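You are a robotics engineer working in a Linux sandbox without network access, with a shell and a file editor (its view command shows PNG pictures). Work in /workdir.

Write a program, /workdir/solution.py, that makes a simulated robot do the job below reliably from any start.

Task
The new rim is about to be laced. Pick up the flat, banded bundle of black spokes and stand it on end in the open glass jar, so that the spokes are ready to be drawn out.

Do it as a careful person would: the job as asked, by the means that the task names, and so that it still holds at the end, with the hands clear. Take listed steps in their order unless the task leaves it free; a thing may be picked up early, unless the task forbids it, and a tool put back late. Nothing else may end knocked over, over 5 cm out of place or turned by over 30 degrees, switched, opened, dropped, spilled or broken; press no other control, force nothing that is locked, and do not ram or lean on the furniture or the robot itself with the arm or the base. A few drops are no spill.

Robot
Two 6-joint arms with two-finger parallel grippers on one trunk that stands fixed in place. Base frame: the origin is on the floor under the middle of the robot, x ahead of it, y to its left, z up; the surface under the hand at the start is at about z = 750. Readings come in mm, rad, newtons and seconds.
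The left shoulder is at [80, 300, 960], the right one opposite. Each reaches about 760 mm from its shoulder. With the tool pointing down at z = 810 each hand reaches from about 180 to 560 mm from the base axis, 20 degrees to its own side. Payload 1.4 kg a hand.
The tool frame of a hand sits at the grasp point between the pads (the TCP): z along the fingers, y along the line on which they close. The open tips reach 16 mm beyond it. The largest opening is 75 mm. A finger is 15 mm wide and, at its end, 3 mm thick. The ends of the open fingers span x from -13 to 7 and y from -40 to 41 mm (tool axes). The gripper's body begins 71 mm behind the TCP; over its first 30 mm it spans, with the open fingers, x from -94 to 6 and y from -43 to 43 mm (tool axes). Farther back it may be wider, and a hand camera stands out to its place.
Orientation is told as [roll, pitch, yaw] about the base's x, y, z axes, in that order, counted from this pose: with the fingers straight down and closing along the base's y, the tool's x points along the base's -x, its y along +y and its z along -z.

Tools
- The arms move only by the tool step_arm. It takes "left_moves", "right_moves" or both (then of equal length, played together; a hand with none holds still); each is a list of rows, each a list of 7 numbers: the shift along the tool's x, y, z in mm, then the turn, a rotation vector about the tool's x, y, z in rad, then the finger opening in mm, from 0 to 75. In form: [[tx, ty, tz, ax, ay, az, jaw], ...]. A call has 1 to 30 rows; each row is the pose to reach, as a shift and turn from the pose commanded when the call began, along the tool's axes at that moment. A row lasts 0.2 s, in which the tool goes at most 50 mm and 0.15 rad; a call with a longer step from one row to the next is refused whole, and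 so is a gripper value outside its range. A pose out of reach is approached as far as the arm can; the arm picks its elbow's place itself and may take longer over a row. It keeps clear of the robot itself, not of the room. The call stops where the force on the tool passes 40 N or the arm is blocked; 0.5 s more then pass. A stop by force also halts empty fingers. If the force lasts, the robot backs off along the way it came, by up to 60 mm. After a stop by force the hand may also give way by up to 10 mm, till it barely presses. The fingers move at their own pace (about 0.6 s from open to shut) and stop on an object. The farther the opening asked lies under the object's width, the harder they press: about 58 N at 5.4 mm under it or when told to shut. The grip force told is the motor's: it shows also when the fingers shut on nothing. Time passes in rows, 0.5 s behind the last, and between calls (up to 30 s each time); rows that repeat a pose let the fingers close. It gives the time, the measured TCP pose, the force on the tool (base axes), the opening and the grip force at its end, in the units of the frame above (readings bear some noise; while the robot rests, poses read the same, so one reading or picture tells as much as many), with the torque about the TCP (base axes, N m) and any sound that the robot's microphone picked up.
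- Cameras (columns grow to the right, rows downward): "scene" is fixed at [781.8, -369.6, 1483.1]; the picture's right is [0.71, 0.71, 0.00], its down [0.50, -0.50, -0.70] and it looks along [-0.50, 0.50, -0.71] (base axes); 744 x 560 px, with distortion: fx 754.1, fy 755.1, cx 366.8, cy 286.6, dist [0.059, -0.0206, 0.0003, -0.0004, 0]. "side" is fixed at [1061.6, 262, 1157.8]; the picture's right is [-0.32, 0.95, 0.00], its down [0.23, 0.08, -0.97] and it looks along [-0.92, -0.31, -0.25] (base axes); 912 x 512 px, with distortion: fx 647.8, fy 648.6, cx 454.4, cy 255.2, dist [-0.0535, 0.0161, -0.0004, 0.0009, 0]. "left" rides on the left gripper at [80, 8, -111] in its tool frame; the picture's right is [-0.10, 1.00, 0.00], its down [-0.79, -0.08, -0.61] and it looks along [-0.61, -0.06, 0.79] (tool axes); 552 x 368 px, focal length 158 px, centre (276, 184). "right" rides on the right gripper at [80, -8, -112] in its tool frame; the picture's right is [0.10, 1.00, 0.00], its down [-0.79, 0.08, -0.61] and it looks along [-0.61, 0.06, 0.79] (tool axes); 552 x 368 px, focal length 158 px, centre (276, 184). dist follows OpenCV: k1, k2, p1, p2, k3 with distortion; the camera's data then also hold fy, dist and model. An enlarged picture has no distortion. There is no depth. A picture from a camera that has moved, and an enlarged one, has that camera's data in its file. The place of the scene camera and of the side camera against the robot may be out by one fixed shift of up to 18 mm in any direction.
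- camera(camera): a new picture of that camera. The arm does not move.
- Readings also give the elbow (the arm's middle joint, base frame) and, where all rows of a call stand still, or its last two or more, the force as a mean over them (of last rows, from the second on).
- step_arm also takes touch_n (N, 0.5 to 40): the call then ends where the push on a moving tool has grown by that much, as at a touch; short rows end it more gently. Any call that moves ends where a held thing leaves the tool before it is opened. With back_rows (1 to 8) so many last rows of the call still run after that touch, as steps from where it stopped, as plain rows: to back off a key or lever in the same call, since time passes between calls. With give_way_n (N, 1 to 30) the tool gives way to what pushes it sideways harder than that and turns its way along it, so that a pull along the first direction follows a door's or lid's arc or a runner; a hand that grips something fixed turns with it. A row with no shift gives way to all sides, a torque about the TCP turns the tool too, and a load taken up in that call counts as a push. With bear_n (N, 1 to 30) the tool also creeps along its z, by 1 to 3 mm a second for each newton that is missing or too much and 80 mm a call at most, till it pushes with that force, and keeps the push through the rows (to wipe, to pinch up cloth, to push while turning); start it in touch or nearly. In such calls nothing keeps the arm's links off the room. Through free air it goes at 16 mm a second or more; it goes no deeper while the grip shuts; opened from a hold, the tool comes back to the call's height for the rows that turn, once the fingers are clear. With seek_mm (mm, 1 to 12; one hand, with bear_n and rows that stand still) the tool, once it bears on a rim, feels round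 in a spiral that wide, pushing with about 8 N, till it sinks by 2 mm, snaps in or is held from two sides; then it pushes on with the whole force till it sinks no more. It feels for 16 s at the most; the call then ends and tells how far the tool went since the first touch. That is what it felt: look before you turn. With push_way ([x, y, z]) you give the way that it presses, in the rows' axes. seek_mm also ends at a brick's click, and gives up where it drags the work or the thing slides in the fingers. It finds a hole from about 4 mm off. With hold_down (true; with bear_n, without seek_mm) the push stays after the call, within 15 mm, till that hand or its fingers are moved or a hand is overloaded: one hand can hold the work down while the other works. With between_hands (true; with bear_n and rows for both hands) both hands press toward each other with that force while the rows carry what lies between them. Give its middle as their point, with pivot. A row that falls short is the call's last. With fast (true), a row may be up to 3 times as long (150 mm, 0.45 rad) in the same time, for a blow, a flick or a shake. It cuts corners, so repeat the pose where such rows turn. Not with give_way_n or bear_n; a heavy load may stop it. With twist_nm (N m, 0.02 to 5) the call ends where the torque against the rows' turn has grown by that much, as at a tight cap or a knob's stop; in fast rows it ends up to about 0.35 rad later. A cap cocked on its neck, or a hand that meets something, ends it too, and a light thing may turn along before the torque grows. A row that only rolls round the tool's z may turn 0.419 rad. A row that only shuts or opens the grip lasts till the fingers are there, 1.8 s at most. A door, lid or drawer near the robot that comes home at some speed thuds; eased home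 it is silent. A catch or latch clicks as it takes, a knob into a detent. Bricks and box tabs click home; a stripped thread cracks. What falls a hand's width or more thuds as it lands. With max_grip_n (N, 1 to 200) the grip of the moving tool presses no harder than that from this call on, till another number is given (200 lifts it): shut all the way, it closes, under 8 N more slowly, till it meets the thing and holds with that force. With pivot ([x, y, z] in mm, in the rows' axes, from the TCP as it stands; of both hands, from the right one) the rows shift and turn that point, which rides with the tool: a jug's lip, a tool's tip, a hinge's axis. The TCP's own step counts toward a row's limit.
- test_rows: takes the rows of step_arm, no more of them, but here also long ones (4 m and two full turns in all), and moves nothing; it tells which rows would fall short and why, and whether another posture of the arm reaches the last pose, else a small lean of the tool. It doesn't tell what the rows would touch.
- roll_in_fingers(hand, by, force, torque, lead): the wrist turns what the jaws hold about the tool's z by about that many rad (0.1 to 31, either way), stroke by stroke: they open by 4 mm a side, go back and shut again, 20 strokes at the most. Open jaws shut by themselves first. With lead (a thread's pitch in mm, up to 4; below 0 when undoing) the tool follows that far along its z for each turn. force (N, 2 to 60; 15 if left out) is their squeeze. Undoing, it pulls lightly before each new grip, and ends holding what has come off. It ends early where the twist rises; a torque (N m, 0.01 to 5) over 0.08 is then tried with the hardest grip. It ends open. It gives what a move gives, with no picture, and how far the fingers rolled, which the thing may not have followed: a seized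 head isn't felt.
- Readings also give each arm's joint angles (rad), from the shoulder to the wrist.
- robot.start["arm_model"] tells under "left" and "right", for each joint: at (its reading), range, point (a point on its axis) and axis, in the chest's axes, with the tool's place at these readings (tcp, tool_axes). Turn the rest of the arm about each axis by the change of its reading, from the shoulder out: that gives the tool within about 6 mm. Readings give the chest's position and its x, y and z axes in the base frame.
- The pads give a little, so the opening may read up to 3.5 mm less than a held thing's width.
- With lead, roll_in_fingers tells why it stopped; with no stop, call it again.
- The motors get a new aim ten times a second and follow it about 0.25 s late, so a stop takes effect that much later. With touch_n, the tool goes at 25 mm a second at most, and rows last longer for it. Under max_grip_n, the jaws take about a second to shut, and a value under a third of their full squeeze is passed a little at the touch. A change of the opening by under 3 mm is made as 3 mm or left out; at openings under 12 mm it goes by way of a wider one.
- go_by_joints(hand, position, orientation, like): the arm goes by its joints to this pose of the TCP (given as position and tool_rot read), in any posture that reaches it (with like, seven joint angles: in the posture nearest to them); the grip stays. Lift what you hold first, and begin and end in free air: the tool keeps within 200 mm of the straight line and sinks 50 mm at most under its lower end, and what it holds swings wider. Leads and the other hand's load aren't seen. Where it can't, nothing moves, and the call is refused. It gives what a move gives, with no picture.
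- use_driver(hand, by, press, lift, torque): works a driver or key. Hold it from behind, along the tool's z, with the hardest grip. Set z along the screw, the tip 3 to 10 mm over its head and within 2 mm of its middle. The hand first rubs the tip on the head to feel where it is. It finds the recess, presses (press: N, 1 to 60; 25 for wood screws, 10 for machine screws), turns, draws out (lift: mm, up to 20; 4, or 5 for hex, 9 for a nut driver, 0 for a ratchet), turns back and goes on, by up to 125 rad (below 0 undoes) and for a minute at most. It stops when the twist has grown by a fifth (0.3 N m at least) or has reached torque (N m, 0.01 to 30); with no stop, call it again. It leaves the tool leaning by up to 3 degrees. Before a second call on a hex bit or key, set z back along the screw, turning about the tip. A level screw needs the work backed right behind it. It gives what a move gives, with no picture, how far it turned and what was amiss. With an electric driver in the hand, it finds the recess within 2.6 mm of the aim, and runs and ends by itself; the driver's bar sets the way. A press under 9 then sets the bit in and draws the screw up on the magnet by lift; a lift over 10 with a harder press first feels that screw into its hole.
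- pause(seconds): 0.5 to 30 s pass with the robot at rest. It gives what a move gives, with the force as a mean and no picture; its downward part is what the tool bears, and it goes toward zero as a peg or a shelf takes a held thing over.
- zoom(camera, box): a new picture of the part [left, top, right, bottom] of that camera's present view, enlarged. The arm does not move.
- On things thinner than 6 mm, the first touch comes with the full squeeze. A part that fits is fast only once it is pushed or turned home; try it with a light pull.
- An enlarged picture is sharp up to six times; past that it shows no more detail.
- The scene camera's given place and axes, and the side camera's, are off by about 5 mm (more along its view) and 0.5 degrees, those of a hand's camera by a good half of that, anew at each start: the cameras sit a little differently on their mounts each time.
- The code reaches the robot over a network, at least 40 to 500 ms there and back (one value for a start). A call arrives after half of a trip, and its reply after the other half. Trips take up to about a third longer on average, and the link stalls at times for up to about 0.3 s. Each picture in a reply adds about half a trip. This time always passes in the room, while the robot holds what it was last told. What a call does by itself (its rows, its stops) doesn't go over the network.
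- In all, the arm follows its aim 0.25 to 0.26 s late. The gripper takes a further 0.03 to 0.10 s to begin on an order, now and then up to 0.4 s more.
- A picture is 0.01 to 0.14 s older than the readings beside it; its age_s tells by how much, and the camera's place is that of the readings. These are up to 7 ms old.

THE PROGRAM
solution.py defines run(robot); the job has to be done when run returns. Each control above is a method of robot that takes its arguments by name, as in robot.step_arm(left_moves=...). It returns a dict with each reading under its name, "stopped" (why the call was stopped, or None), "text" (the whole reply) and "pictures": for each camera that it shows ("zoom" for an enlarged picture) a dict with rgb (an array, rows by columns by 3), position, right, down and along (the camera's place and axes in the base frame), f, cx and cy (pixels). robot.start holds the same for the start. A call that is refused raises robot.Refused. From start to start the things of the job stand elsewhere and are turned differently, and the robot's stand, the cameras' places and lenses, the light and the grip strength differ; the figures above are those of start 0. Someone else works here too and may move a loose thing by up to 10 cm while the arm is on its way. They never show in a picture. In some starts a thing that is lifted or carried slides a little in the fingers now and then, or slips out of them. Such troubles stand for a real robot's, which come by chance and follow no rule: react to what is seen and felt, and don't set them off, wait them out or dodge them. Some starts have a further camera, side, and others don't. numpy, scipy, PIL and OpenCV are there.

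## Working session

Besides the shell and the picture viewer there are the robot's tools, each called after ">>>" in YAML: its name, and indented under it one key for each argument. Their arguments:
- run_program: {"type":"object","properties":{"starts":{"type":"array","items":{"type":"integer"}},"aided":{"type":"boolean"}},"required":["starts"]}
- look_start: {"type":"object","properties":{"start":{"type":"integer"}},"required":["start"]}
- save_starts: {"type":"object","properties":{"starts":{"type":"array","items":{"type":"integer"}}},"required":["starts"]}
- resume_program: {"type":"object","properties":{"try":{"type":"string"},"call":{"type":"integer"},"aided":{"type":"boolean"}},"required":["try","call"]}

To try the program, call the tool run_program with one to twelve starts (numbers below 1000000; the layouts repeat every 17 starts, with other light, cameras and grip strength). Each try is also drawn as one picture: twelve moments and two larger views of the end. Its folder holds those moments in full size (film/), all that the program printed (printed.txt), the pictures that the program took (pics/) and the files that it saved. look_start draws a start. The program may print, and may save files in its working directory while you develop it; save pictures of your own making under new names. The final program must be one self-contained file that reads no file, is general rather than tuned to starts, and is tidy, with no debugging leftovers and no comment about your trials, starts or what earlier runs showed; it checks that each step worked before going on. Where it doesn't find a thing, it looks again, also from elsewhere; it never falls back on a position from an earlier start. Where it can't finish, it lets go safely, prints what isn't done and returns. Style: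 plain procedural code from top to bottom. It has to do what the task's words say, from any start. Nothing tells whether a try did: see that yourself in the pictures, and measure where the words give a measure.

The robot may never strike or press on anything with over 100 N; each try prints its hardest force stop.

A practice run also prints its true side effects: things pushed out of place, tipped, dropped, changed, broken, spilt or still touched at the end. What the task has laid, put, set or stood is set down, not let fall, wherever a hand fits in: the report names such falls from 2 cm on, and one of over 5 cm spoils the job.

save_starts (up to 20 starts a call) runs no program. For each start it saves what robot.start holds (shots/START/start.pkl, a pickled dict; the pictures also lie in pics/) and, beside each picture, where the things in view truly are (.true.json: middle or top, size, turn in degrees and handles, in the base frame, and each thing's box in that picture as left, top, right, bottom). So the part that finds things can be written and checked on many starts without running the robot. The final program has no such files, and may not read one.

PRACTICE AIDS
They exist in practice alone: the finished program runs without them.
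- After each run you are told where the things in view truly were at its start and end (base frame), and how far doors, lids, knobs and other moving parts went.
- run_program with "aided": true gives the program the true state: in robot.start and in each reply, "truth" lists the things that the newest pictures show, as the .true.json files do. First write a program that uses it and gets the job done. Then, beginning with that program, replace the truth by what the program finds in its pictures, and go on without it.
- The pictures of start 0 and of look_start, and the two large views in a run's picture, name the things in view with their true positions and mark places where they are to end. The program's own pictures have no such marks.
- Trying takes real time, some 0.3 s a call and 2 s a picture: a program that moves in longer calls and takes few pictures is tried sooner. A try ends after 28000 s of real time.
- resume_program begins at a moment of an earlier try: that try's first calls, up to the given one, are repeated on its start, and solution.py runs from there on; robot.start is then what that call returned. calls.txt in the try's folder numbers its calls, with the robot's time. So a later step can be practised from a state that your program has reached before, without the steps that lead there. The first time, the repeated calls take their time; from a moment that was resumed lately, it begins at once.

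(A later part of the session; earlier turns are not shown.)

>>> run_program:
  starts: [26,28,29,31,33]
  aided: true

```text
start 26: the program ran to its end; ended at 114 s after 57 calls; force stops 0; side effects: none; picture: runs/016_start26/film.png
truly, at the start (base frame, mm): bundle of spokes middle [445.0, -123.0, 752.0], turned 120.0 degrees; glass jar middle [529.0, 44.0, 801.0], turned -105.0 degrees; spoke nipple middle [708.0, 324.0, 870.0], turned 27.0 degrees; spoke nipple middle [713.0, 290.0, 876.0], turned 37.0 degrees; spoke nipple middle [711.0, 359.0, 863.0], turned 42.0 degrees; spanner middle [685.0, -350.0, 754.0], turned -78.0 degrees; spoke nipple middle [725.0, 256.0, 878.0], turned 32.0 degrees; spoke nipple middle [722.0, 392.0, 853.0], turned 23.0 degrees; spoke nipple middle [744.0, 226.0, 878.0], turned 31.0 degrees; spoke 3 anticlockwise of the valve hole middle [771.0, 308.0, 842.0], turned to -0.0 degrees (shut 0.0, open 25.0); spoke 5 anticlockwise of the valve hole middle [774.0, 292.0, 842.0], turned to 0.0 degrees (shut 0.0, open 25.0); spoke 4 anticlockwise of the valve hole middle [778.0, 318.0, 867.0], turned to -0.0 degrees (shut 0.0, open 25.0); spoke 2 anticlockwise of the valve hole middle [777.0, 333.0, 862.0], turned to -0.0 degrees (shut 0.0, open 25.0); spoke nipple middle [768.0, 200.0, 875.0], turned 34.0 degrees; spoke nipple middle [762.0, 445.0, 831.0], turned 22.0 degrees; spoke 1 anticlockwise of the valve hole middle [783.0, 369.0, 825.0], turned to -0.0 degrees (shut 0.0, open 25.0)
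truly, at the end (base frame, mm): bundle of spokes middle [554.0, 59.0, 828.0], turned 36.0 degrees; glass jar middle [529.0, 44.0, 801.0], turned -105.0 degrees; spoke nipple middle [711.0, 359.0, 863.0], turned 42.0 degrees; spoke nipple middle [708.0, 324.0, 870.0], turned 27.0 degrees; spoke nipple middle [722.0, 392.0, 853.0], turned 23.0 degrees; spanner middle [685.0, -350.0, 754.0], turned -78.0 degrees; spoke nipple middle [713.0, 290.0, 876.0], turned 37.0 degrees; spoke nipple middle [725.0, 256.0, 878.0], turned 32.0 degrees; spoke nipple middle [762.0, 445.0, 831.0], turned 22.0 degrees; kitchen scale tare button middle [694.0, -625.0, 769.0], slid to -0.0 (shut 0.0, open 2.0)
truly, parts that move: spoke 3 anticlockwise of the valve hole turns from 0 (shut) to 25 (open) degrees: -0 at the start, -0 to -0 on the way, -0 at the end; spoke 5 anticlockwise of the valve hole turns from 0 (shut) to 25 (open) degrees: 0 at the start, 0 to 0 on the way, 0 at the end; spoke 4 anticlockwise of the valve hole turns from 0 (shut) to 25 (open) degrees: -0 at the start, -0 to -0 on the way, -0 at the end; spoke 2 anticlockwise of the valve hole turns from 0 (shut) to 25 (open) degrees: -0 at the start, -0 to -0 on the way, -0 at the end; spoke 1 anticlockwise of the valve hole turns from 0 (shut) to 25 (open) degrees: -0 at the start, -0 to -0 on the way, -0 at the end; kitchen scale tare button slides from 0 (shut) to 2 (open) mm: -0 at the start, -0 to -0 on the way, -0 at the end; spoke 6 anticlockwise of the valve hole turns from 0 (shut) to 25 (open) degrees: -0 at the start, -0 to -0 on the way, -0 at the end; spoke 8 anticlockwise of the valve hole turns from 0 (shut) to 25 (open) degrees: 0 at the start, 0 to 0 on the way, 0 at the end
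The bundle stands in the jar.

start 28: the program ran to its end; ended at 153 s after 89 calls; force stops 0; side effects: none; picture: runs/016_start28/film.png
truly, at the start (base frame, mm): bundle of spokes middle [459.0, -83.0, 752.0], turned -163.0 degrees; glass jar middle [607.0, -6.0, 801.0], turned 11.0 degrees; spoke nipple middle [708.0, 324.0, 870.0], turned 27.0 degrees; spoke nipple middle [713.0, 290.0, 876.0], turned 37.0 degrees; spoke nipple middle [711.0, 359.0, 863.0], turned 42.0 degrees; spanner middle [685.0, -350.0, 754.0], turned -78.0 degrees; spoke nipple middle [725.0, 256.0, 878.0], turned 32.0 degrees; spoke nipple middle [744.0, 226.0, 878.0], turned 31.0 degrees; spoke 3 anticlockwise of the valve hole middle [771.0, 308.0, 842.0], turned to -0.0 degrees (shut 0.0, open 25.0); spoke 5 anticlockwise of the valve hole middle [774.0, 292.0, 842.0], turned to 0.0 degrees (shut 0.0, open 25.0); spoke 4 anticlockwise of the valve hole middle [778.0, 318.0, 867.0], turned to -0.0 degrees (shut 0.0, open 25.0); spoke 2 anticlockwise of the valve hole middle [777.0, 333.0, 862.0], turned to -0.0 degrees (shut 0.0, open 25.0); spoke nipple middle [768.0, 200.0, 875.0], turned 34.0 degrees; spoke 1 anticlockwise of the valve hole middle [783.0, 369.0, 825.0], turned to -0.0 degrees (shut 0.0, open 25.0); spoke 27 anticlockwise of the valve hole middle [793.0, 382.0, 822.0], turned to -0.0 degrees (shut 0.0, open 25.0); spoke 6 anticlockwise of the valve hole middle [806.0, 259.0, 867.0], turned to -0.0 degrees (shut 0.0, open 25.0)
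truly, at the end (base frame, mm): bundle of spokes middle [632.0, 8.0, 828.0], turned 29.0 degrees; glass jar middle [607.0, -6.0, 801.0], turned 11.0 degrees; spoke nipple middle [711.0, 359.0, 863.0], turned 42.0 degrees; spoke nipple middle [708.0, 324.0, 870.0], turned 27.0 degrees; spanner middle [685.0, -350.0, 754.0], turned -78.0 degrees; spoke nipple middle [713.0, 290.0, 876.0], turned 37.0 degrees; spoke nipple middle [725.0, 256.0, 878.0], turned 32.0 degrees; kitchen scale tare button middle [694.0, -625.0, 769.0], slid to -0.0 (shut 0.0, open 2.0)
truly, parts that move: spoke 3 anticlockwise of the valve hole turns from 0 (shut) to 25 (open) degrees: -0 at the start, -0 to -0 on the way, -0 at the end; spoke 5 anticlockwise of the valve hole turns from 0 (shut) to 25 (open) degrees: 0 at the start, 0 to 0 on the way, 0 at the end; spoke 4 anticlockwise of the valve hole turns from 0 (shut) to 25 (open) degrees: -0 at the start, -0 to -0 on the way, -0 at the end; spoke 2 anticlockwise of the valve hole turns from 0 (shut) to 25 (open) degrees: -0 at the start, -0 to -0 on the way, -0 at the end; spoke 1 anticlockwise of the valve hole turns from 0 (shut) to 25 (open) degrees: -0 at the start, -0 to -0 on the way, -0 at the end; spoke 27 anticlockwise of the valve hole turns from 0 (shut) to 25 (open) degrees: -0 at the start, -0 to -0 on the way, -0 at the end; spoke 6 anticlockwise of the valve hole turns from 0 (shut) to 25 (open) degrees: -0 at the start, -0 to -0 on the way, -0 at the end; kitchen scale tare button slides from 0 (shut) to 2 (open) mm: -0 at the start, -0 to -0 on the way, -0 at the end
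The bundle stands in the jar.

start 29: the program ran to its end; ended at 160 s after 91 calls; force stops 0; side effects: none; picture: runs/016_start29/film.png
truly, at the start (base frame, mm): bundle of spokes middle [550.0, -127.0, 752.0], turned 55.0 degrees; glass jar middle [470.0, 165.0, 801.0], turned -8.0 degrees; spoke nipple middle [663.0, 340.0, 876.0], turned 37.0 degrees; spoke nipple middle [658.0, 374.0, 870.0], turned 27.0 degrees; spanner middle [635.0, -300.0, 754.0], turned -78.0 degrees; spoke nipple middle [675.0, 306.0, 878.0], turned 32.0 degrees; spoke nipple middle [694.0, 276.0, 878.0], turned 31.0 degrees; spoke nipple middle [718.0, 250.0, 875.0], turned 34.0 degrees; spoke 3 anticlockwise of the valve hole middle [721.0, 358.0, 842.0], turned to -0.0 degrees (shut 0.0, open 25.0); spoke 5 anticlockwise of the valve hole middle [724.0, 342.0, 842.0], turned to 0.0 degrees (shut 0.0, open 25.0); spoke 4 anticlockwise of the valve hole middle [728.0, 368.0, 867.0], turned to -0.0 degrees (shut 0.0, open 25.0); spoke 2 anticlockwise of the valve hole middle [727.0, 383.0, 862.0], turned to -0.0 degrees (shut 0.0, open 25.0); spoke 6 anticlockwise of the valve hole middle [756.0, 309.0, 867.0], turned to -0.0 degrees (shut 0.0, open 25.0); spoke 1 anticlockwise of the valve hole middle [733.0, 419.0, 825.0], turned to -0.0 degrees (shut 0.0, open 25.0); spoke 7 anticlockwise of the valve hole middle [765.0, 292.0, 842.0], turned to 0.0 degrees (shut 0.0, open 25.0); spoke 8 anticlockwise of the valve hole middle [768.0, 299.0, 868.0], turned to 0.0 degrees (shut 0.0, open 25.0)
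truly, at the end (base frame, mm): bundle of spokes middle [489.0, 186.0, 828.0], turned 48.0 degrees; glass jar middle [470.0, 165.0, 801.0], turned -8.0 degrees; spoke nipple middle [658.0, 374.0, 870.0], turned 27.0 degrees; spoke nipple middle [663.0, 340.0, 876.0], turned 37.0 degrees; spoke nipple middle [675.0, 306.0, 878.0], turned 32.0 degrees; spanner middle [635.0, -300.0, 754.0], turned -78.0 degrees; kitchen scale tare button middle [644.0, -575.0, 769.0], slid to -0.0 (shut 0.0, open 2.0); spoke nipple middle [694.0, 276.0, 878.0], turned 31.0 degrees; spoke 2 anticlockwise of the valve hole middle [727.0, 383.0, 862.0], turned to -0.0 degrees (shut 0.0, open 25.0); spoke 3 anticlockwise of the valve hole middle [721.0, 358.0, 842.0], turned to -0.0 degrees (shut 0.0, open 25.0); spoke 4 anticlockwise of the valve hole middle [728.0, 368.0, 867.0], turned to -0.0 degrees (shut 0.0, open 25.0); spoke 5 anticlockwise of the valve hole middle [724.0, 342.0, 842.0], turned to 0.0 degrees (shut 0.0, open 25.0); spoke 1 anticlockwise of the valve hole middle [733.0, 419.0, 825.0], turned to -0.0 degrees (shut 0.0, open 25.0); spoke nipple middle [718.0, 250.0, 875.0], turned 34.0 degrees; spoke 27 anticlockwise of the valve hole middle [743.0, 432.0, 822.0], turned to -0.0 degrees (shut 0.0, open 25.0); spoke 28 anticlockwise of the valve hole middle [753.0, 440.0, 846.0], turned to -0.0 degrees (shut 0.0, open 25.0)
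truly, parts that move: spoke 3 anticlockwise of the valve hole turns from 0 (shut) to 25 (open) degrees: -0 at the start, -0 to -0 on the way, -0 at the end; spoke 5 anticlockwise of the valve hole turns from 0 (shut) to 25 (open) degrees: 0 at the start, 0 to 0 on the way, 0 at the end; spoke 4 anticlockwise of the valve hole turns from 0 (shut) to 25 (open) degrees: -0 at the start, -0 to -0 on the way, -0 at the end; spoke 2 anticlockwise of the valve hole turns from 0 (shut) to 25 (open) degrees: -0 at the start, -0 to -0 on the way, -0 at the end; spoke 6 anticlockwise of the valve hole turns from 0 (shut) to 25 (open) degrees: -0 at the start, -0 to -0 on the way, -0 at the end; spoke 1 anticlockwise of the valve hole turns from 0 (shut) to 25 (open) degrees: -0 at the start, -0 to -0 on the way, -0 at the end; spoke 7 anticlockwise of the valve hole turns from 0 (shut) to 25 (open) degrees: 0 at the start, 0 to 0 on the way, 0 at the end; spoke 8 anticlockwise of the valve hole turns from 0 (shut) to 25 (open) degrees: 0 at the start, 0 to 0 on the way, 0 at the end
The bundle stands in the jar.

start 31: the program ran to its end; ended at 154 s after 87 calls; force stops 0; side effects: none; picture: runs/016_start31/film.png
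truly, at the start (base frame, mm): bundle of spokes middle [453.0, -64.0, 752.0], turned 32.0 degrees; glass jar middle [650.0, 100.0, 801.0], turned -90.0 degrees; spanner middle [685.0, -300.0, 754.0], turned -78.0 degrees; spoke nipple middle [713.0, 340.0, 876.0], turned 37.0 degrees; spoke nipple middle [708.0, 374.0, 870.0], turned 27.0 degrees; spoke nipple middle [725.0, 306.0, 878.0], turned 32.0 degrees; spoke nipple middle [744.0, 276.0, 878.0], turned 31.0 degrees; spoke 3 anticlockwise of the valve hole middle [771.0, 358.0, 842.0], turned to -0.0 degrees (shut 0.0, open 25.0); spoke 5 anticlockwise of the valve hole middle [774.0, 342.0, 842.0], turned to 0.0 degrees (shut 0.0, open 25.0); spoke 4 anticlockwise of the valve hole middle [778.0, 368.0, 867.0], turned to -0.0 degrees (shut 0.0, open 25.0); spoke 2 anticlockwise of the valve hole middle [777.0, 383.0, 862.0], turned to -0.0 degrees (shut 0.0, open 25.0); spoke 1 anticlockwise of the valve hole middle [783.0, 419.0, 825.0], turned to -0.0 degrees (shut 0.0, open 25.0); spoke 6 anticlockwise of the valve hole middle [806.0, 309.0, 867.0], turned to -0.0 degrees (shut 0.0, open 25.0); kitchen scale tare button middle [694.0, -575.0, 769.0], slid to -0.0 (shut 0.0, open 2.0); spoke 27 anticlockwise of the valve hole middle [793.0, 432.0, 822.0], turned to -0.0 degrees (shut 0.0, open 25.0); spoke 8 anticlockwise of the valve hole middle [818.0, 299.0, 868.0], turned to 0.0 degrees (shut 0.0, open 25.0)
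truly, at the end (base frame, mm): bundle of spokes middle [677.0, 94.0, 827.0], turned -13.0 degrees; glass jar middle [650.0, 100.0, 801.0], turned -90.0 degrees; spoke nipple middle [708.0, 374.0, 870.0], turned 27.0 degrees; spoke nipple middle [713.0, 340.0, 876.0], turned 37.0 degrees; spoke nipple middle [725.0, 306.0, 878.0], turned 32.0 degrees; spanner middle [685.0, -300.0, 754.0], turned -78.0 degrees; spoke nipple middle [744.0, 276.0, 878.0], turned 31.0 degrees; spoke 2 anticlockwise of the valve hole middle [777.0, 383.0, 862.0], turned to -0.0 degrees (shut 0.0, open 25.0); spoke 3 anticlockwise of the valve hole middle [771.0, 358.0, 842.0], turned to -0.0 degrees (shut 0.0, open 25.0); spoke 4 anticlockwise of the valve hole middle [778.0, 368.0, 867.0], turned to -0.0 degrees (shut 0.0, open 25.0)
truly, parts that move: spoke 3 anticlockwise of the valve hole turns from 0 (shut) to 25 (open) degrees: -0 at the start, -0 to -0 on the way, -0 at the end; spoke 5 anticlockwise of the valve hole turns from 0 (shut) to 25 (open) degrees: 0 at the start, 0 to 0 on the way, 0 at the end; spoke 4 anticlockwise of the valve hole turns from 0 (shut) to 25 (open) degrees: -0 at the start, -0 to -0 on the way, -0 at the end; spoke 2 anticlockwise of the valve hole turns from 0 (shut) to 25 (open) degrees: -0 at the start, -0 to -0 on the way, -0 at the end; spoke 1 anticlockwise of the valve hole turns from 0 (shut) to 25 (open) degrees: -0 at the start, -0 to -0 on the way, -0 at the end; spoke 6 anticlockwise of the valve hole turns from 0 (shut) to 25 (open) degrees: -0 at the start, -0 to -0 on the way, -0 at the end; kitchen scale tare button slides from 0 (shut) to 2 (open) mm: -0 at the start, -0 to -0 on the way, -0 at the end; spoke 27 anticlockwise of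 the valve hole turns from 0 (shut) to 25 (open) degrees: -0 at the start, -0 to -0 on the way, -0 at the end
The bundle stands in the jar.

start 33: the program ran to its end; ended at 150 s after 92 calls; force stops 0; side effects: none; picture: runs/016_start33/film.png
truly, at the start (base frame, mm): bundle of spokes middle [476.0, -77.0, 752.0], turned -96.0 degrees; glass jar middle [481.0, 170.0, 801.0], turned -137.0 degrees; spanner middle [635.0, -250.0, 754.0], turned -78.0 degrees; spoke 5 anticlockwise of the valve hole middle [724.0, 392.0, 842.0], turned to 0.0 degrees (shut 0.0, open 25.0); spoke 3 anticlockwise of the valve hole middle [721.0, 408.0, 842.0], turned to -0.0 degrees (shut 0.0, open 25.0); spoke 4 anticlockwise of the valve hole middle [728.0, 418.0, 867.0], turned to -0.0 degrees (shut 0.0, open 25.0); spoke 2 anticlockwise of the valve hole middle [727.0, 433.0, 862.0], turned to -0.0 degrees (shut 0.0, open 25.0); spoke 6 anticlockwise of the valve hole middle [756.0, 359.0, 867.0], turned to -0.0 degrees (shut 0.0, open 25.0); spoke 7 anticlockwise of the valve hole middle [765.0, 342.0, 842.0], turned to 0.0 degrees (shut 0.0, open 25.0); spoke 8 anticlockwise of the valve hole middle [768.0, 349.0, 868.0], turned to 0.0 degrees (shut 0.0, open 25.0); spoke 1 anticlockwise of the valve hole middle [733.0, 469.0, 825.0], turned to -0.0 degrees (shut 0.0, open 25.0); axle nut middle [740.0, -185.0, 754.0], turned -90.0 degrees; spoke 9 anticlockwise of the valve hole middle [778.0, 335.0, 836.0], turned to 0.0 degrees (shut 0.0, open 25.0); kitchen scale middle [730.0, -470.0, 759.0], turned -90.0 degrees; spoke 27 anticlockwise of the valve hole middle [743.0, 482.0, 822.0], turned to -0.0 degrees (shut 0.0, open 25.0); oily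 sprocket middle [775.0, -320.0, 751.0], turned -90.0 degrees
truly, at the end (base frame, mm): bundle of spokes middle [495.0, 194.0, 828.0], turned 51.0 degrees; glass jar middle [481.0, 170.0, 801.0], turned -137.0 degrees; spanner middle [635.0, -250.0, 754.0], turned -78.0 degrees; spoke 3 anticlockwise of the valve hole middle [721.0, 408.0, 842.0], turned to -0.0 degrees (shut 0.0, open 25.0); spoke 4 anticlockwise of the valve hole middle [728.0, 418.0, 867.0], turned to -0.0 degrees (shut 0.0, open 25.0); spoke 2 anticlockwise of the valve hole middle [727.0, 433.0, 862.0], turned to -0.0 degrees (shut 0.0, open 25.0); spoke 5 anticlockwise of the valve hole middle [724.0, 392.0, 842.0], turned to 0.0 degrees (shut 0.0, open 25.0); spoke 1 anticlockwise of the valve hole middle [733.0, 469.0, 825.0], turned to -0.0 degrees (shut 0.0, open 25.0); spoke 27 anticlockwise of the valve hole middle [743.0, 482.0, 822.0], turned to -0.0 degrees (shut 0.0, open 25.0); spoke 6 anticlockwise of the valve hole middle [756.0, 359.0, 867.0], turned to -0.0 degrees (shut 0.0, open 25.0); spoke 28 anticlockwise of the valve hole middle [753.0, 490.0, 846.0], turned to -0.0 degrees (shut 0.0, open 25.0); kitchen scale middle [730.0, -470.0, 759.0], turned -90.0 degrees; spoke 8 anticlockwise of the valve hole middle [768.0, 349.0, 868.0], turned to 0.0 degrees (shut 0.0, open 25.0); spoke 7 anticlockwise of the valve hole middle [765.0, 342.0, 842.0], turned to 0.0 degrees (shut 0.0, open 25.0); spoke 26 anticlockwise of the valve hole middle [764.0, 498.0, 838.0], turned to -0.0 degrees (shut 0.0, open 25.0)
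truly, parts that move: spoke 5 anticlockwise of the valve hole turns from 0 (shut) to 25 (open) degrees: 0 at the start, 0 to 0 on the way, 0 at the end; spoke 3 anticlockwise of the valve hole turns from 0 (shut) to 25 (open) degrees: -0 at the start, -0 to -0 on the way, -0 at the end; spoke 4 anticlockwise of the valve hole turns from 0 (shut) to 25 (open) degrees: -0 at the start, -0 to -0 on the way, -0 at the end; spoke 2 anticlockwise of the valve hole turns from 0 (shut) to 25 (open) degrees: -0 at the start, -0 to -0 on the way, -0 at the end; spoke 6 anticlockwise of the valve hole turns from 0 (shut) to 25 (open) degrees: -0 at the start, -0 to -0 on the way, -0 at the end; spoke 7 anticlockwise of the valve hole turns from 0 (shut) to 25 (open) degrees: 0 at the start, 0 to 0 on the way, 0 at the end; spoke 8 anticlockwise of the valve hole turns from 0 (shut) to 25 (open) degrees: 0 at the start, 0 to 0 on the way, 0 at the end; spoke 1 anticlockwise of the valve hole turns from 0 (shut) to 25 (open) degrees: -0 at the start, -0 to -0 on the way, -0 at the end
The bundle stands in the jar.
```

```bash
cd /workdir/dev; ls; cat p_head.py p_motion.py
```

```text
common.py
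core.py
draw.py
e1.py
e10.py
e11.py
e12.py
e13.py
e14.py
e15.py
e16.py
e17.py
e18.py
e19.py
e2.py
e20.py
e21.py
e22.py
e23.py
e3.py
e4.py
e5.py
e6.py
e7.py
e8.py
e9.py
kin.py
mk.sh
mont.py
old2
p_head.py
p_main.py
p_motion.py
p_plan.py
p_vision.py
p_vision_old.py
show.py
sum.sh
t_data1.py
t_grasp1.py
t_log.py
t_rel.py
t_rel2.py
vis.py
"""Stands the flat bundle of spokes, heads up, in the open glass jar.

All lengths are in mm and all angles in rad. A pose is a pair (position, axes),
with the axes as the columns of a matrix.
"""
import itertools

import cv2
import numpy as np
from scipy import ndimage
from scipy.optimize import least_squares
from scipy.spatial.transform import Rotation

UP = np.array([0.0, 0.0, 1.0])
TABLE = 750.0
WORK_MIDDLE, WORK_REACH = np.array([500.0, 0.0, TABLE]), 320.0
HANDS = ("right", "left")
ATTEMPTS = 10

# The arms: swing, shoulder, elbow, wrist pitch, wrist sway and roll.
BASE = {"left": np.array([60.0, 300.0, 960.0]), "right": np.array([60.0, -300.0, 960.0])}
SHOULDER, UPPER_ARM, FOREARM, FOREARM_CRANK = 20.0, 264.0, 252.3, 0.24
WRIST, TOOL_LENGTH, TOOL_OFFSET = 74.0, 166.4, 43.8
JOINT_LOW = np.array([-1.7, -1.53, 0.24, -1.53, -1.53, -2.05])
JOINT_HIGH = np.array([1.7, 2.05, 3.05, 1.53, 1.53, 2.05])
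TOOL_DOWN = np.diag([-1.0, 1.0, -1.0])
FINGERTIP, CAMERA = np.array([0.0, 0.0, 14.0]), np.array([80.0, 0.0, -111.0])
OPEN = 56.0

# Balls (x, y, z, radius) in the tool frame that cover the hand with its fingers at OPEN.
HAND_BALLS = np.array(
    [[x, side * y, z, r] for side in (-1, 1) for x, y, z, r in (
        (0, 30, 9, 7), (-5, 33, -6, 12), (-12, 37, -26, 18), (-8, 46, -52, 16),
        (-42, 44, -54, 16), (-82, 44, -60, 14), (-8, 28, -85, 19), (-44, 28, -85, 19),
        (-80, 28, -85, 19))]
    + [[-44, 0, -125, 36], [10, 0, -122, 16], [45, 0, -120, 16], [80, 0, -113, 24]], float)

# The bundle's frame: x toward the heads, y across, z out of its flat face.
HALF_LENGTH, HALF_WIDTH, HALF_THICKNESS = 74.2, 19.0, 2.0
BANDS = ((22.4, 36.8), (51.0, 65.4))
SPOKES_HALF_WIDTH, SPOKE_PITCH = 18.45, 3.75
BANDS_MIDDLE = np.array([44.0, 0.0, 0.0])
# How far a fit may shift (x, y, z) and turn (about x, y, z) the bundle.
LYING_FREE, LYING_LEVEL = (20, 20, 20, 0.1, 0.1, 0.1), (20, 20, 3, 0.003, 0.003, 0.1)
IN_FINGERS = (8, 1.5, 2, 0.01, 0.06, 0.02)
# Styles of grip: the spot along the bundle, the way the hand faces along it and the fingers' tilt.
END_GRIPS = (((52, 0.0, -0.2), 0.0), ((60, 0.0, -0.2), -0.1))
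TURNING_GRIPS = list(itertools.product((-55, -28, 0, 29, 58), (0.0, np.pi), (0.0, -0.17, 0.17, -0.35, 0.35)))

JAR_RADIUS, JAR_HEIGHT, JAR_FLOOR = 50.0, 103.0, 4.0
JAR_TOP = TABLE + JAR_HEIGHT
# Rings (radius, height, weight) that show on the glass: rim, bead, shoulder and foot.
JAR_RINGS = ((41.5, 103, 1.0), (44.0, 103, 1.0), (44.0, 88.5, 0.6), (46.5, 86, 0.6), (41.75, 83, 0.4),
             (49.5, 71, 0.4), (49.0, 2, 0.3))
# How far a fit may shift (x, y, z) and tilt (about x, y) the jar.
JAR_LEVEL, JAR_FREE, JAR_KNOWN = (6, 6, 0.5, 0.001, 0.001), (8, 8, 8, 0.05, 0.05), (5, 5, 5, 0.03, 0.03)
# Off the jar's axis: where the bundle meets the rim, and where its foot is put to stand steeply.
RIM_OFFSET, FOOT_OFFSET, LEAN = 31.5, 17.0, 0.105
OVER_MOUTH = JAR_HEIGHT - JAR_FLOOR + 35

# ---------------------------------------------------------------- geometry

def dot(a, b):
    return np.sum(a * b, axis=-1)


def length(a):
    return np.linalg.norm(a, axis=-1)


def heading(yaw):
    return np.stack([np.cos(yaw), np.sin(yaw), np.zeros_like(yaw)], axis=-1)


def bearing(vector):
    return np.arctan2(vector[..., 1], vector[..., 0])


def turn(rotation_vector):
    return Rotation.from_rotvec(rotation_vector).as_matrix()


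def turn_vector(matrix):
    return Rotation.from_matrix(matrix).as_rotvec()


def levelling(normal):
    """The smallest turn that makes this direction point straight up."""
    axis = np.cross(normal, UP)
    return turn(axis * np.arctan2(length(axis), normal[2]) / max(length(axis), 1e-9))


def compose(outer, inner):
    return outer[0] + (outer[1] @ inner[0][..., None])[..., 0], outer[1] @ inner[1]


def inverse(pose):
    back = np.swapaxes(pose[1], -1, -2)
    return -(back @ pose[0][..., None])[..., 0], back


def shifted(pose, shift):
    return pose[0] + shift, pose[1]


def tool_axes(yaw, pitch):
    """Fingers down, then swung toward the heading `yaw` by `pitch`; they close level."""
    yaw, pitch = np.broadcast_arrays(yaw, pitch)
    ahead, sine, cosine = heading(yaw), np.sin(pitch)[..., None], np.cos(pitch)[..., None]
    return np.stack([-cosine * ahead - sine * UP, np.cross(UP, ahead),
                     sine * ahead - cosine * UP], axis=-1)


def arm_points(hand, joints):
    """The tool's pose and the arm's elbow, wrist joint, wrist centre and sway axis."""
    swing, shoulder, elbow, pitch, sway, roll = np.moveaxis(joints, -1, 0)[..., None]
    out = heading(swing[..., 0])

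    def leaning(angle):
        return np.sin(angle) * out + np.cos(angle) * UP

    pitch = shoulder + elbow + pitch
    elbow_at = BASE[hand] + SHOULDER * out + UPPER_ARM * leaning(shoulder)
    joint_at = elbow_at + FOREARM * leaning(shoulder + elbow - FOREARM_CRANK)
    centre = joint_at + WRIST * leaning(pitch)
    sway_axis = leaning(pitch - np.pi / 2)
    z = np.cos(sway) * leaning(pitch) + np.sin(sway) * np.cross(UP, out)
    x = -np.cos(roll) * sway_axis - np.sin(roll) * np.cross(z, sway_axis)
    pose = centre + TOOL_OFFSET * x + TOOL_LENGTH * z, np.stack([x, np.cross(z, x), z], axis=-1)
    return pose, elbow_at, joint_at, centre, sway_axis


def joints_for(hand, position, axes):
    """The joint angles for a tool pose; out of reach, the elbow comes out stretched."""
    x, z = axes[..., 0], axes[..., 2]
    centre = position - TOOL_OFFSET * x - TOOL_LENGTH * z - BASE[hand]
    swing = bearing(centre)
    out = heading(swing)
    pitch = np.arctan2(dot(z, out), z[..., 2]) % (2 * np.pi)
    sway_axis = np.sin(pitch)[..., None] * UP - np.cos(pitch)[..., None] * out
    radius = dot(centre, out) - WRIST * np.sin(pitch) - SHOULDER
    height = centre[..., 2] - WRIST * np.cos(pitch)
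    cosine = (radius ** 2 + height ** 2 - UPPER_ARM ** 2 - FOREARM ** 2) / (2 * UPPER_ARM * FOREARM)
    bend = np.arccos(np.clip(cosine, -1, 1))
    shoulder = np.arctan2(radius, height) - np.arctan2(
        FOREARM * np.sin(bend), UPPER_ARM + FOREARM * np.cos(bend))
    elbow = bend + FOREARM_CRANK
    sway = np.arcsin(np.clip(dot(z, np.cross(UP, out)), -1, 1))
    roll = np.arctan2(dot(np.cross(x, sway_axis), z), -dot(sway_axis, x))
    return np.stack([swing, shoulder, elbow, pitch - shoulder - elbow, sway, roll], axis=-1)


def joint_room(joints):
    """How far the nearest joint is from its end; 25 mm of reach to spare count as 0.2."""
    spare = (UPPER_ARM + FOREARM) * (1 - np.cos((joints[..., 2] - FOREARM_CRANK) / 2))
    return np.minimum(np.minimum(joints - JOINT_LOW, JOINT_HIGH - joints).min(axis=-1), spare / 125)


def arm_balls(hand, joints, held=None):
    """Centres and radii of balls that cover the arm, the hand and a held bundle."""
    (position, axes), elbow, joint, centre, sway_axis = arm_points(hand, joints)
    local = HAND_BALLS
    if held is not None:
        along, across = np.meshgrid(np.linspace(-72, 72, 13), [-16, 0, 16])
        flat = held[0] + along.reshape(-1, 1) * held[1][:, 0] + across.reshape(-1, 1) * held[1][:, 1]
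        local = np.vstack([local, np.c_[flat, np.full(len(flat), 4.0)]])
    links = np.stack([centre, centre + 55 * sway_axis, joint, 0.7 * joint + 0.3 * elbow,
                      0.35 * joint + 0.65 * elbow, elbow], axis=-2)
    on_tool = position[..., None, :] + local[:, :3] @ np.swapaxes(axes, -1, -2)
    return np.concatenate([on_tool, links], axis=-2), np.r_[local[:, 3], 38, 42, 50, 45, 45, 55]


def jar_gap(balls, jar):
    """The least distance between the balls and the jar, taken as a solid cylinder."""
    centres, radii = balls
    if jar is None:
        return np.full(centres.shape[:-2], 1000.0)
    beside = length(centres[..., :2] - jar[:2]) - JAR_RADIUS
    above = centres[..., 2] - jar[2] - JAR_HEIGHT
    outside = np.hypot(beside.clip(0), above.clip(0)) + np.maximum(beside, above).clip(None, 0)
    return (outside - radii).min(axis=-1)


# ---------------------------------------------------------------- moving

def other_hand(hand):
    return HANDS[1 - HANDS.index(hand)]


def holds(rig, hand):
    return abs(rig["reading"][hand + "_finger_gap"] - 2 * HALF_WIDTH) < 5


def read_pose(rig, hand):
    reading = rig["reading"]
    axes = Rotation.from_euler("xyz", reading[hand + "_tool_rot"]).as_matrix() @ TOOL_DOWN
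    return np.array(reading[hand + "_position"], float), axes


def follow(rig, hand, poses, jaw=None, **options):
    """Plays the poses as rows. Tells whether the arm went through them unhindered."""
    if jaw is not None:
        rig["jaw"][hand] = jaw
    for first in range(0, len(poses), 30):
        part = poses[first:first + 30]
        position, axes = rig["aim"][hand]
        rows = [[*map(float, axes.T @ (p - position)), *map(float, turn_vector(axes.T @ a)),
                 float(rig["jaw"][hand])] for p, a in part]
        rig["reading"] = rig["robot"].step_arm(**{hand + "_moves": rows}, **options)
        rig["aim"][hand] = part[-1]
        if rig["reading"]["stopped"] or "out of reach" in rig["reading"]["text"]:
            rig["aim"][hand] = read_pose(rig, hand)
            return False
    return True


def eased(count):
    return (1 - np.cos(np.pi * np.arange(1, count + 1) / count)) / 2


def go_straight(rig, hand, pose, step=12.0, **options):
    start, start_axes = rig["aim"][hand]
    shift, spin = pose[0] - start, turn_vector(pose[1] @ start_axes.T)
    count = int(1.6 * max(length(shift) / step, length(spin) / 0.08)) + 1
    return follow(rig, hand, [(start + s * shift, turn(s * spin) @ start_axes) for s in eased(count)],
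                  **options)


def nudge(rig, hand, pose, **options):
    """Moves so that the pose as read, not the command, comes to this pose."""
    (aim, aim_axes), (now, now_axes) = rig["aim"][hand], read_pose(rig, hand)
    return go_straight(rig, hand, (aim + pose[0] - now, pose[1] @ now_axes.T @ aim_axes), **options)


def touch_down(rig, hand, pose):
    """Lowers the tool to the pose and on till it bears lightly. Tells whether it met anything."""
    nudge(rig, hand, shifted(pose, 10 * UP), step=6)
    free_lag = read_pose(rig, hand)[0][2] - rig["aim"][hand][0][2]
    for depth in (20, 7, 7, 7):
        go_straight(rig, hand, shifted(rig["aim"][hand], -depth * UP), step=4)
        if read_pose(rig, hand)[0][2] - rig["aim"][hand][0][2] > max(free_lag, 3) + 7:
            return True
    return False


def set_jaw(rig, hand, opening, **options):
    return follow(rig, hand, [rig["aim"][hand]] * 6, jaw=opening, **options)


def plan_path(rig, hand, goal, held, floor):
    """Joint angles along the shortest curve that keeps off the floor, the jar and the other arm."""
    start = joints_for(hand, *rig["aim"][hand])
    other = other_hand(hand)
    others, other_radii = arm_balls(other, joints_for(other, *read_pose(rig, other)))
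    s = np.linspace(0, 1, 41)[:, None]
    rng = np.random.default_rng(0)
    best, best_cost = None, np.inf
    for spread in np.linspace(0, 0.7, 400) * min(abs(goal - start).max() + 0.2, 1):
        bows = rng.normal(0, spread, (2, 6)) * [0.4, 1, 1, 1, 0.3, 0.3]
        path = start + s * (goal - start) + 3 * s * (1 - s) * ((1 - s) * bows[0] + s * bows[1])
        centres, radii = arm_balls(hand, path, held)
        gaps = np.array([
            (centres[..., 2] - radii).min(axis=-1) - floor, centres[..., 0].min(axis=-1) - 60,
            jar_gap((centres, radii), rig["jar"]), 300 * joint_room(path),
            (length(centres[:, :, None] - others) - radii[:, None] - other_radii).min(axis=(1, 2))])
        travel = np.r_[0, np.cumsum(length(np.diff(centres, axis=0)).mean(axis=-1))]
        wanted = np.minimum(35, np.minimum(gaps[:, :1] + 0.15 * travel,
                                           gaps[:, -1:] + 0.15 * (travel[-1] - travel)))
        shortfall = (wanted - gaps).max()
        if travel[-1] + 30 * shortfall < best_cost and (gaps > np.minimum(wanted - 6, 10)).all():
            best, best_cost = path, travel[-1] + 30 * shortfall
            if spread == 0 and shortfall < 1:
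                break
    return best


def travel_to(rig, hand, pose, held=None, floor=TABLE):
    path = plan_path(rig, hand, joints_for(hand, *pose), held, floor)
    if path is None:
        return False
    positions, turns = arm_points(hand, path)[0]
    spins = length(turn_vector(turns[1:] @ np.swapaxes(turns[:-1], 1, 2)))
    rows = np.maximum(length(np.diff(positions, axis=0)) / (35 if held is None else 22), spins / 0.12)
    rows = np.r_[0, np.cumsum(rows + 1e-6)]
    at = eased(int(1.6 * rows[-1]) + 1) * rows[-1]
    joints = np.stack([np.interp(at, rows, angles) for angles in path.T], axis=-1)
    return follow(rig, hand, list(zip(*arm_points(hand, joints)[0])))


def park(rig, hand):
    """Draws the arm back to its own side, out of the other's way and the cameras' view."""
    yaw = 0.4 * np.sign(BASE[hand][1])
    pose = BASE[hand] + 300 * heading(yaw) - 30 * UP, tool_axes(yaw, 0.0)
    return length(rig["aim"][hand][0] - pose[0]) < 5 or travel_to(rig, hand, pose, floor=JAR_TOP)
```

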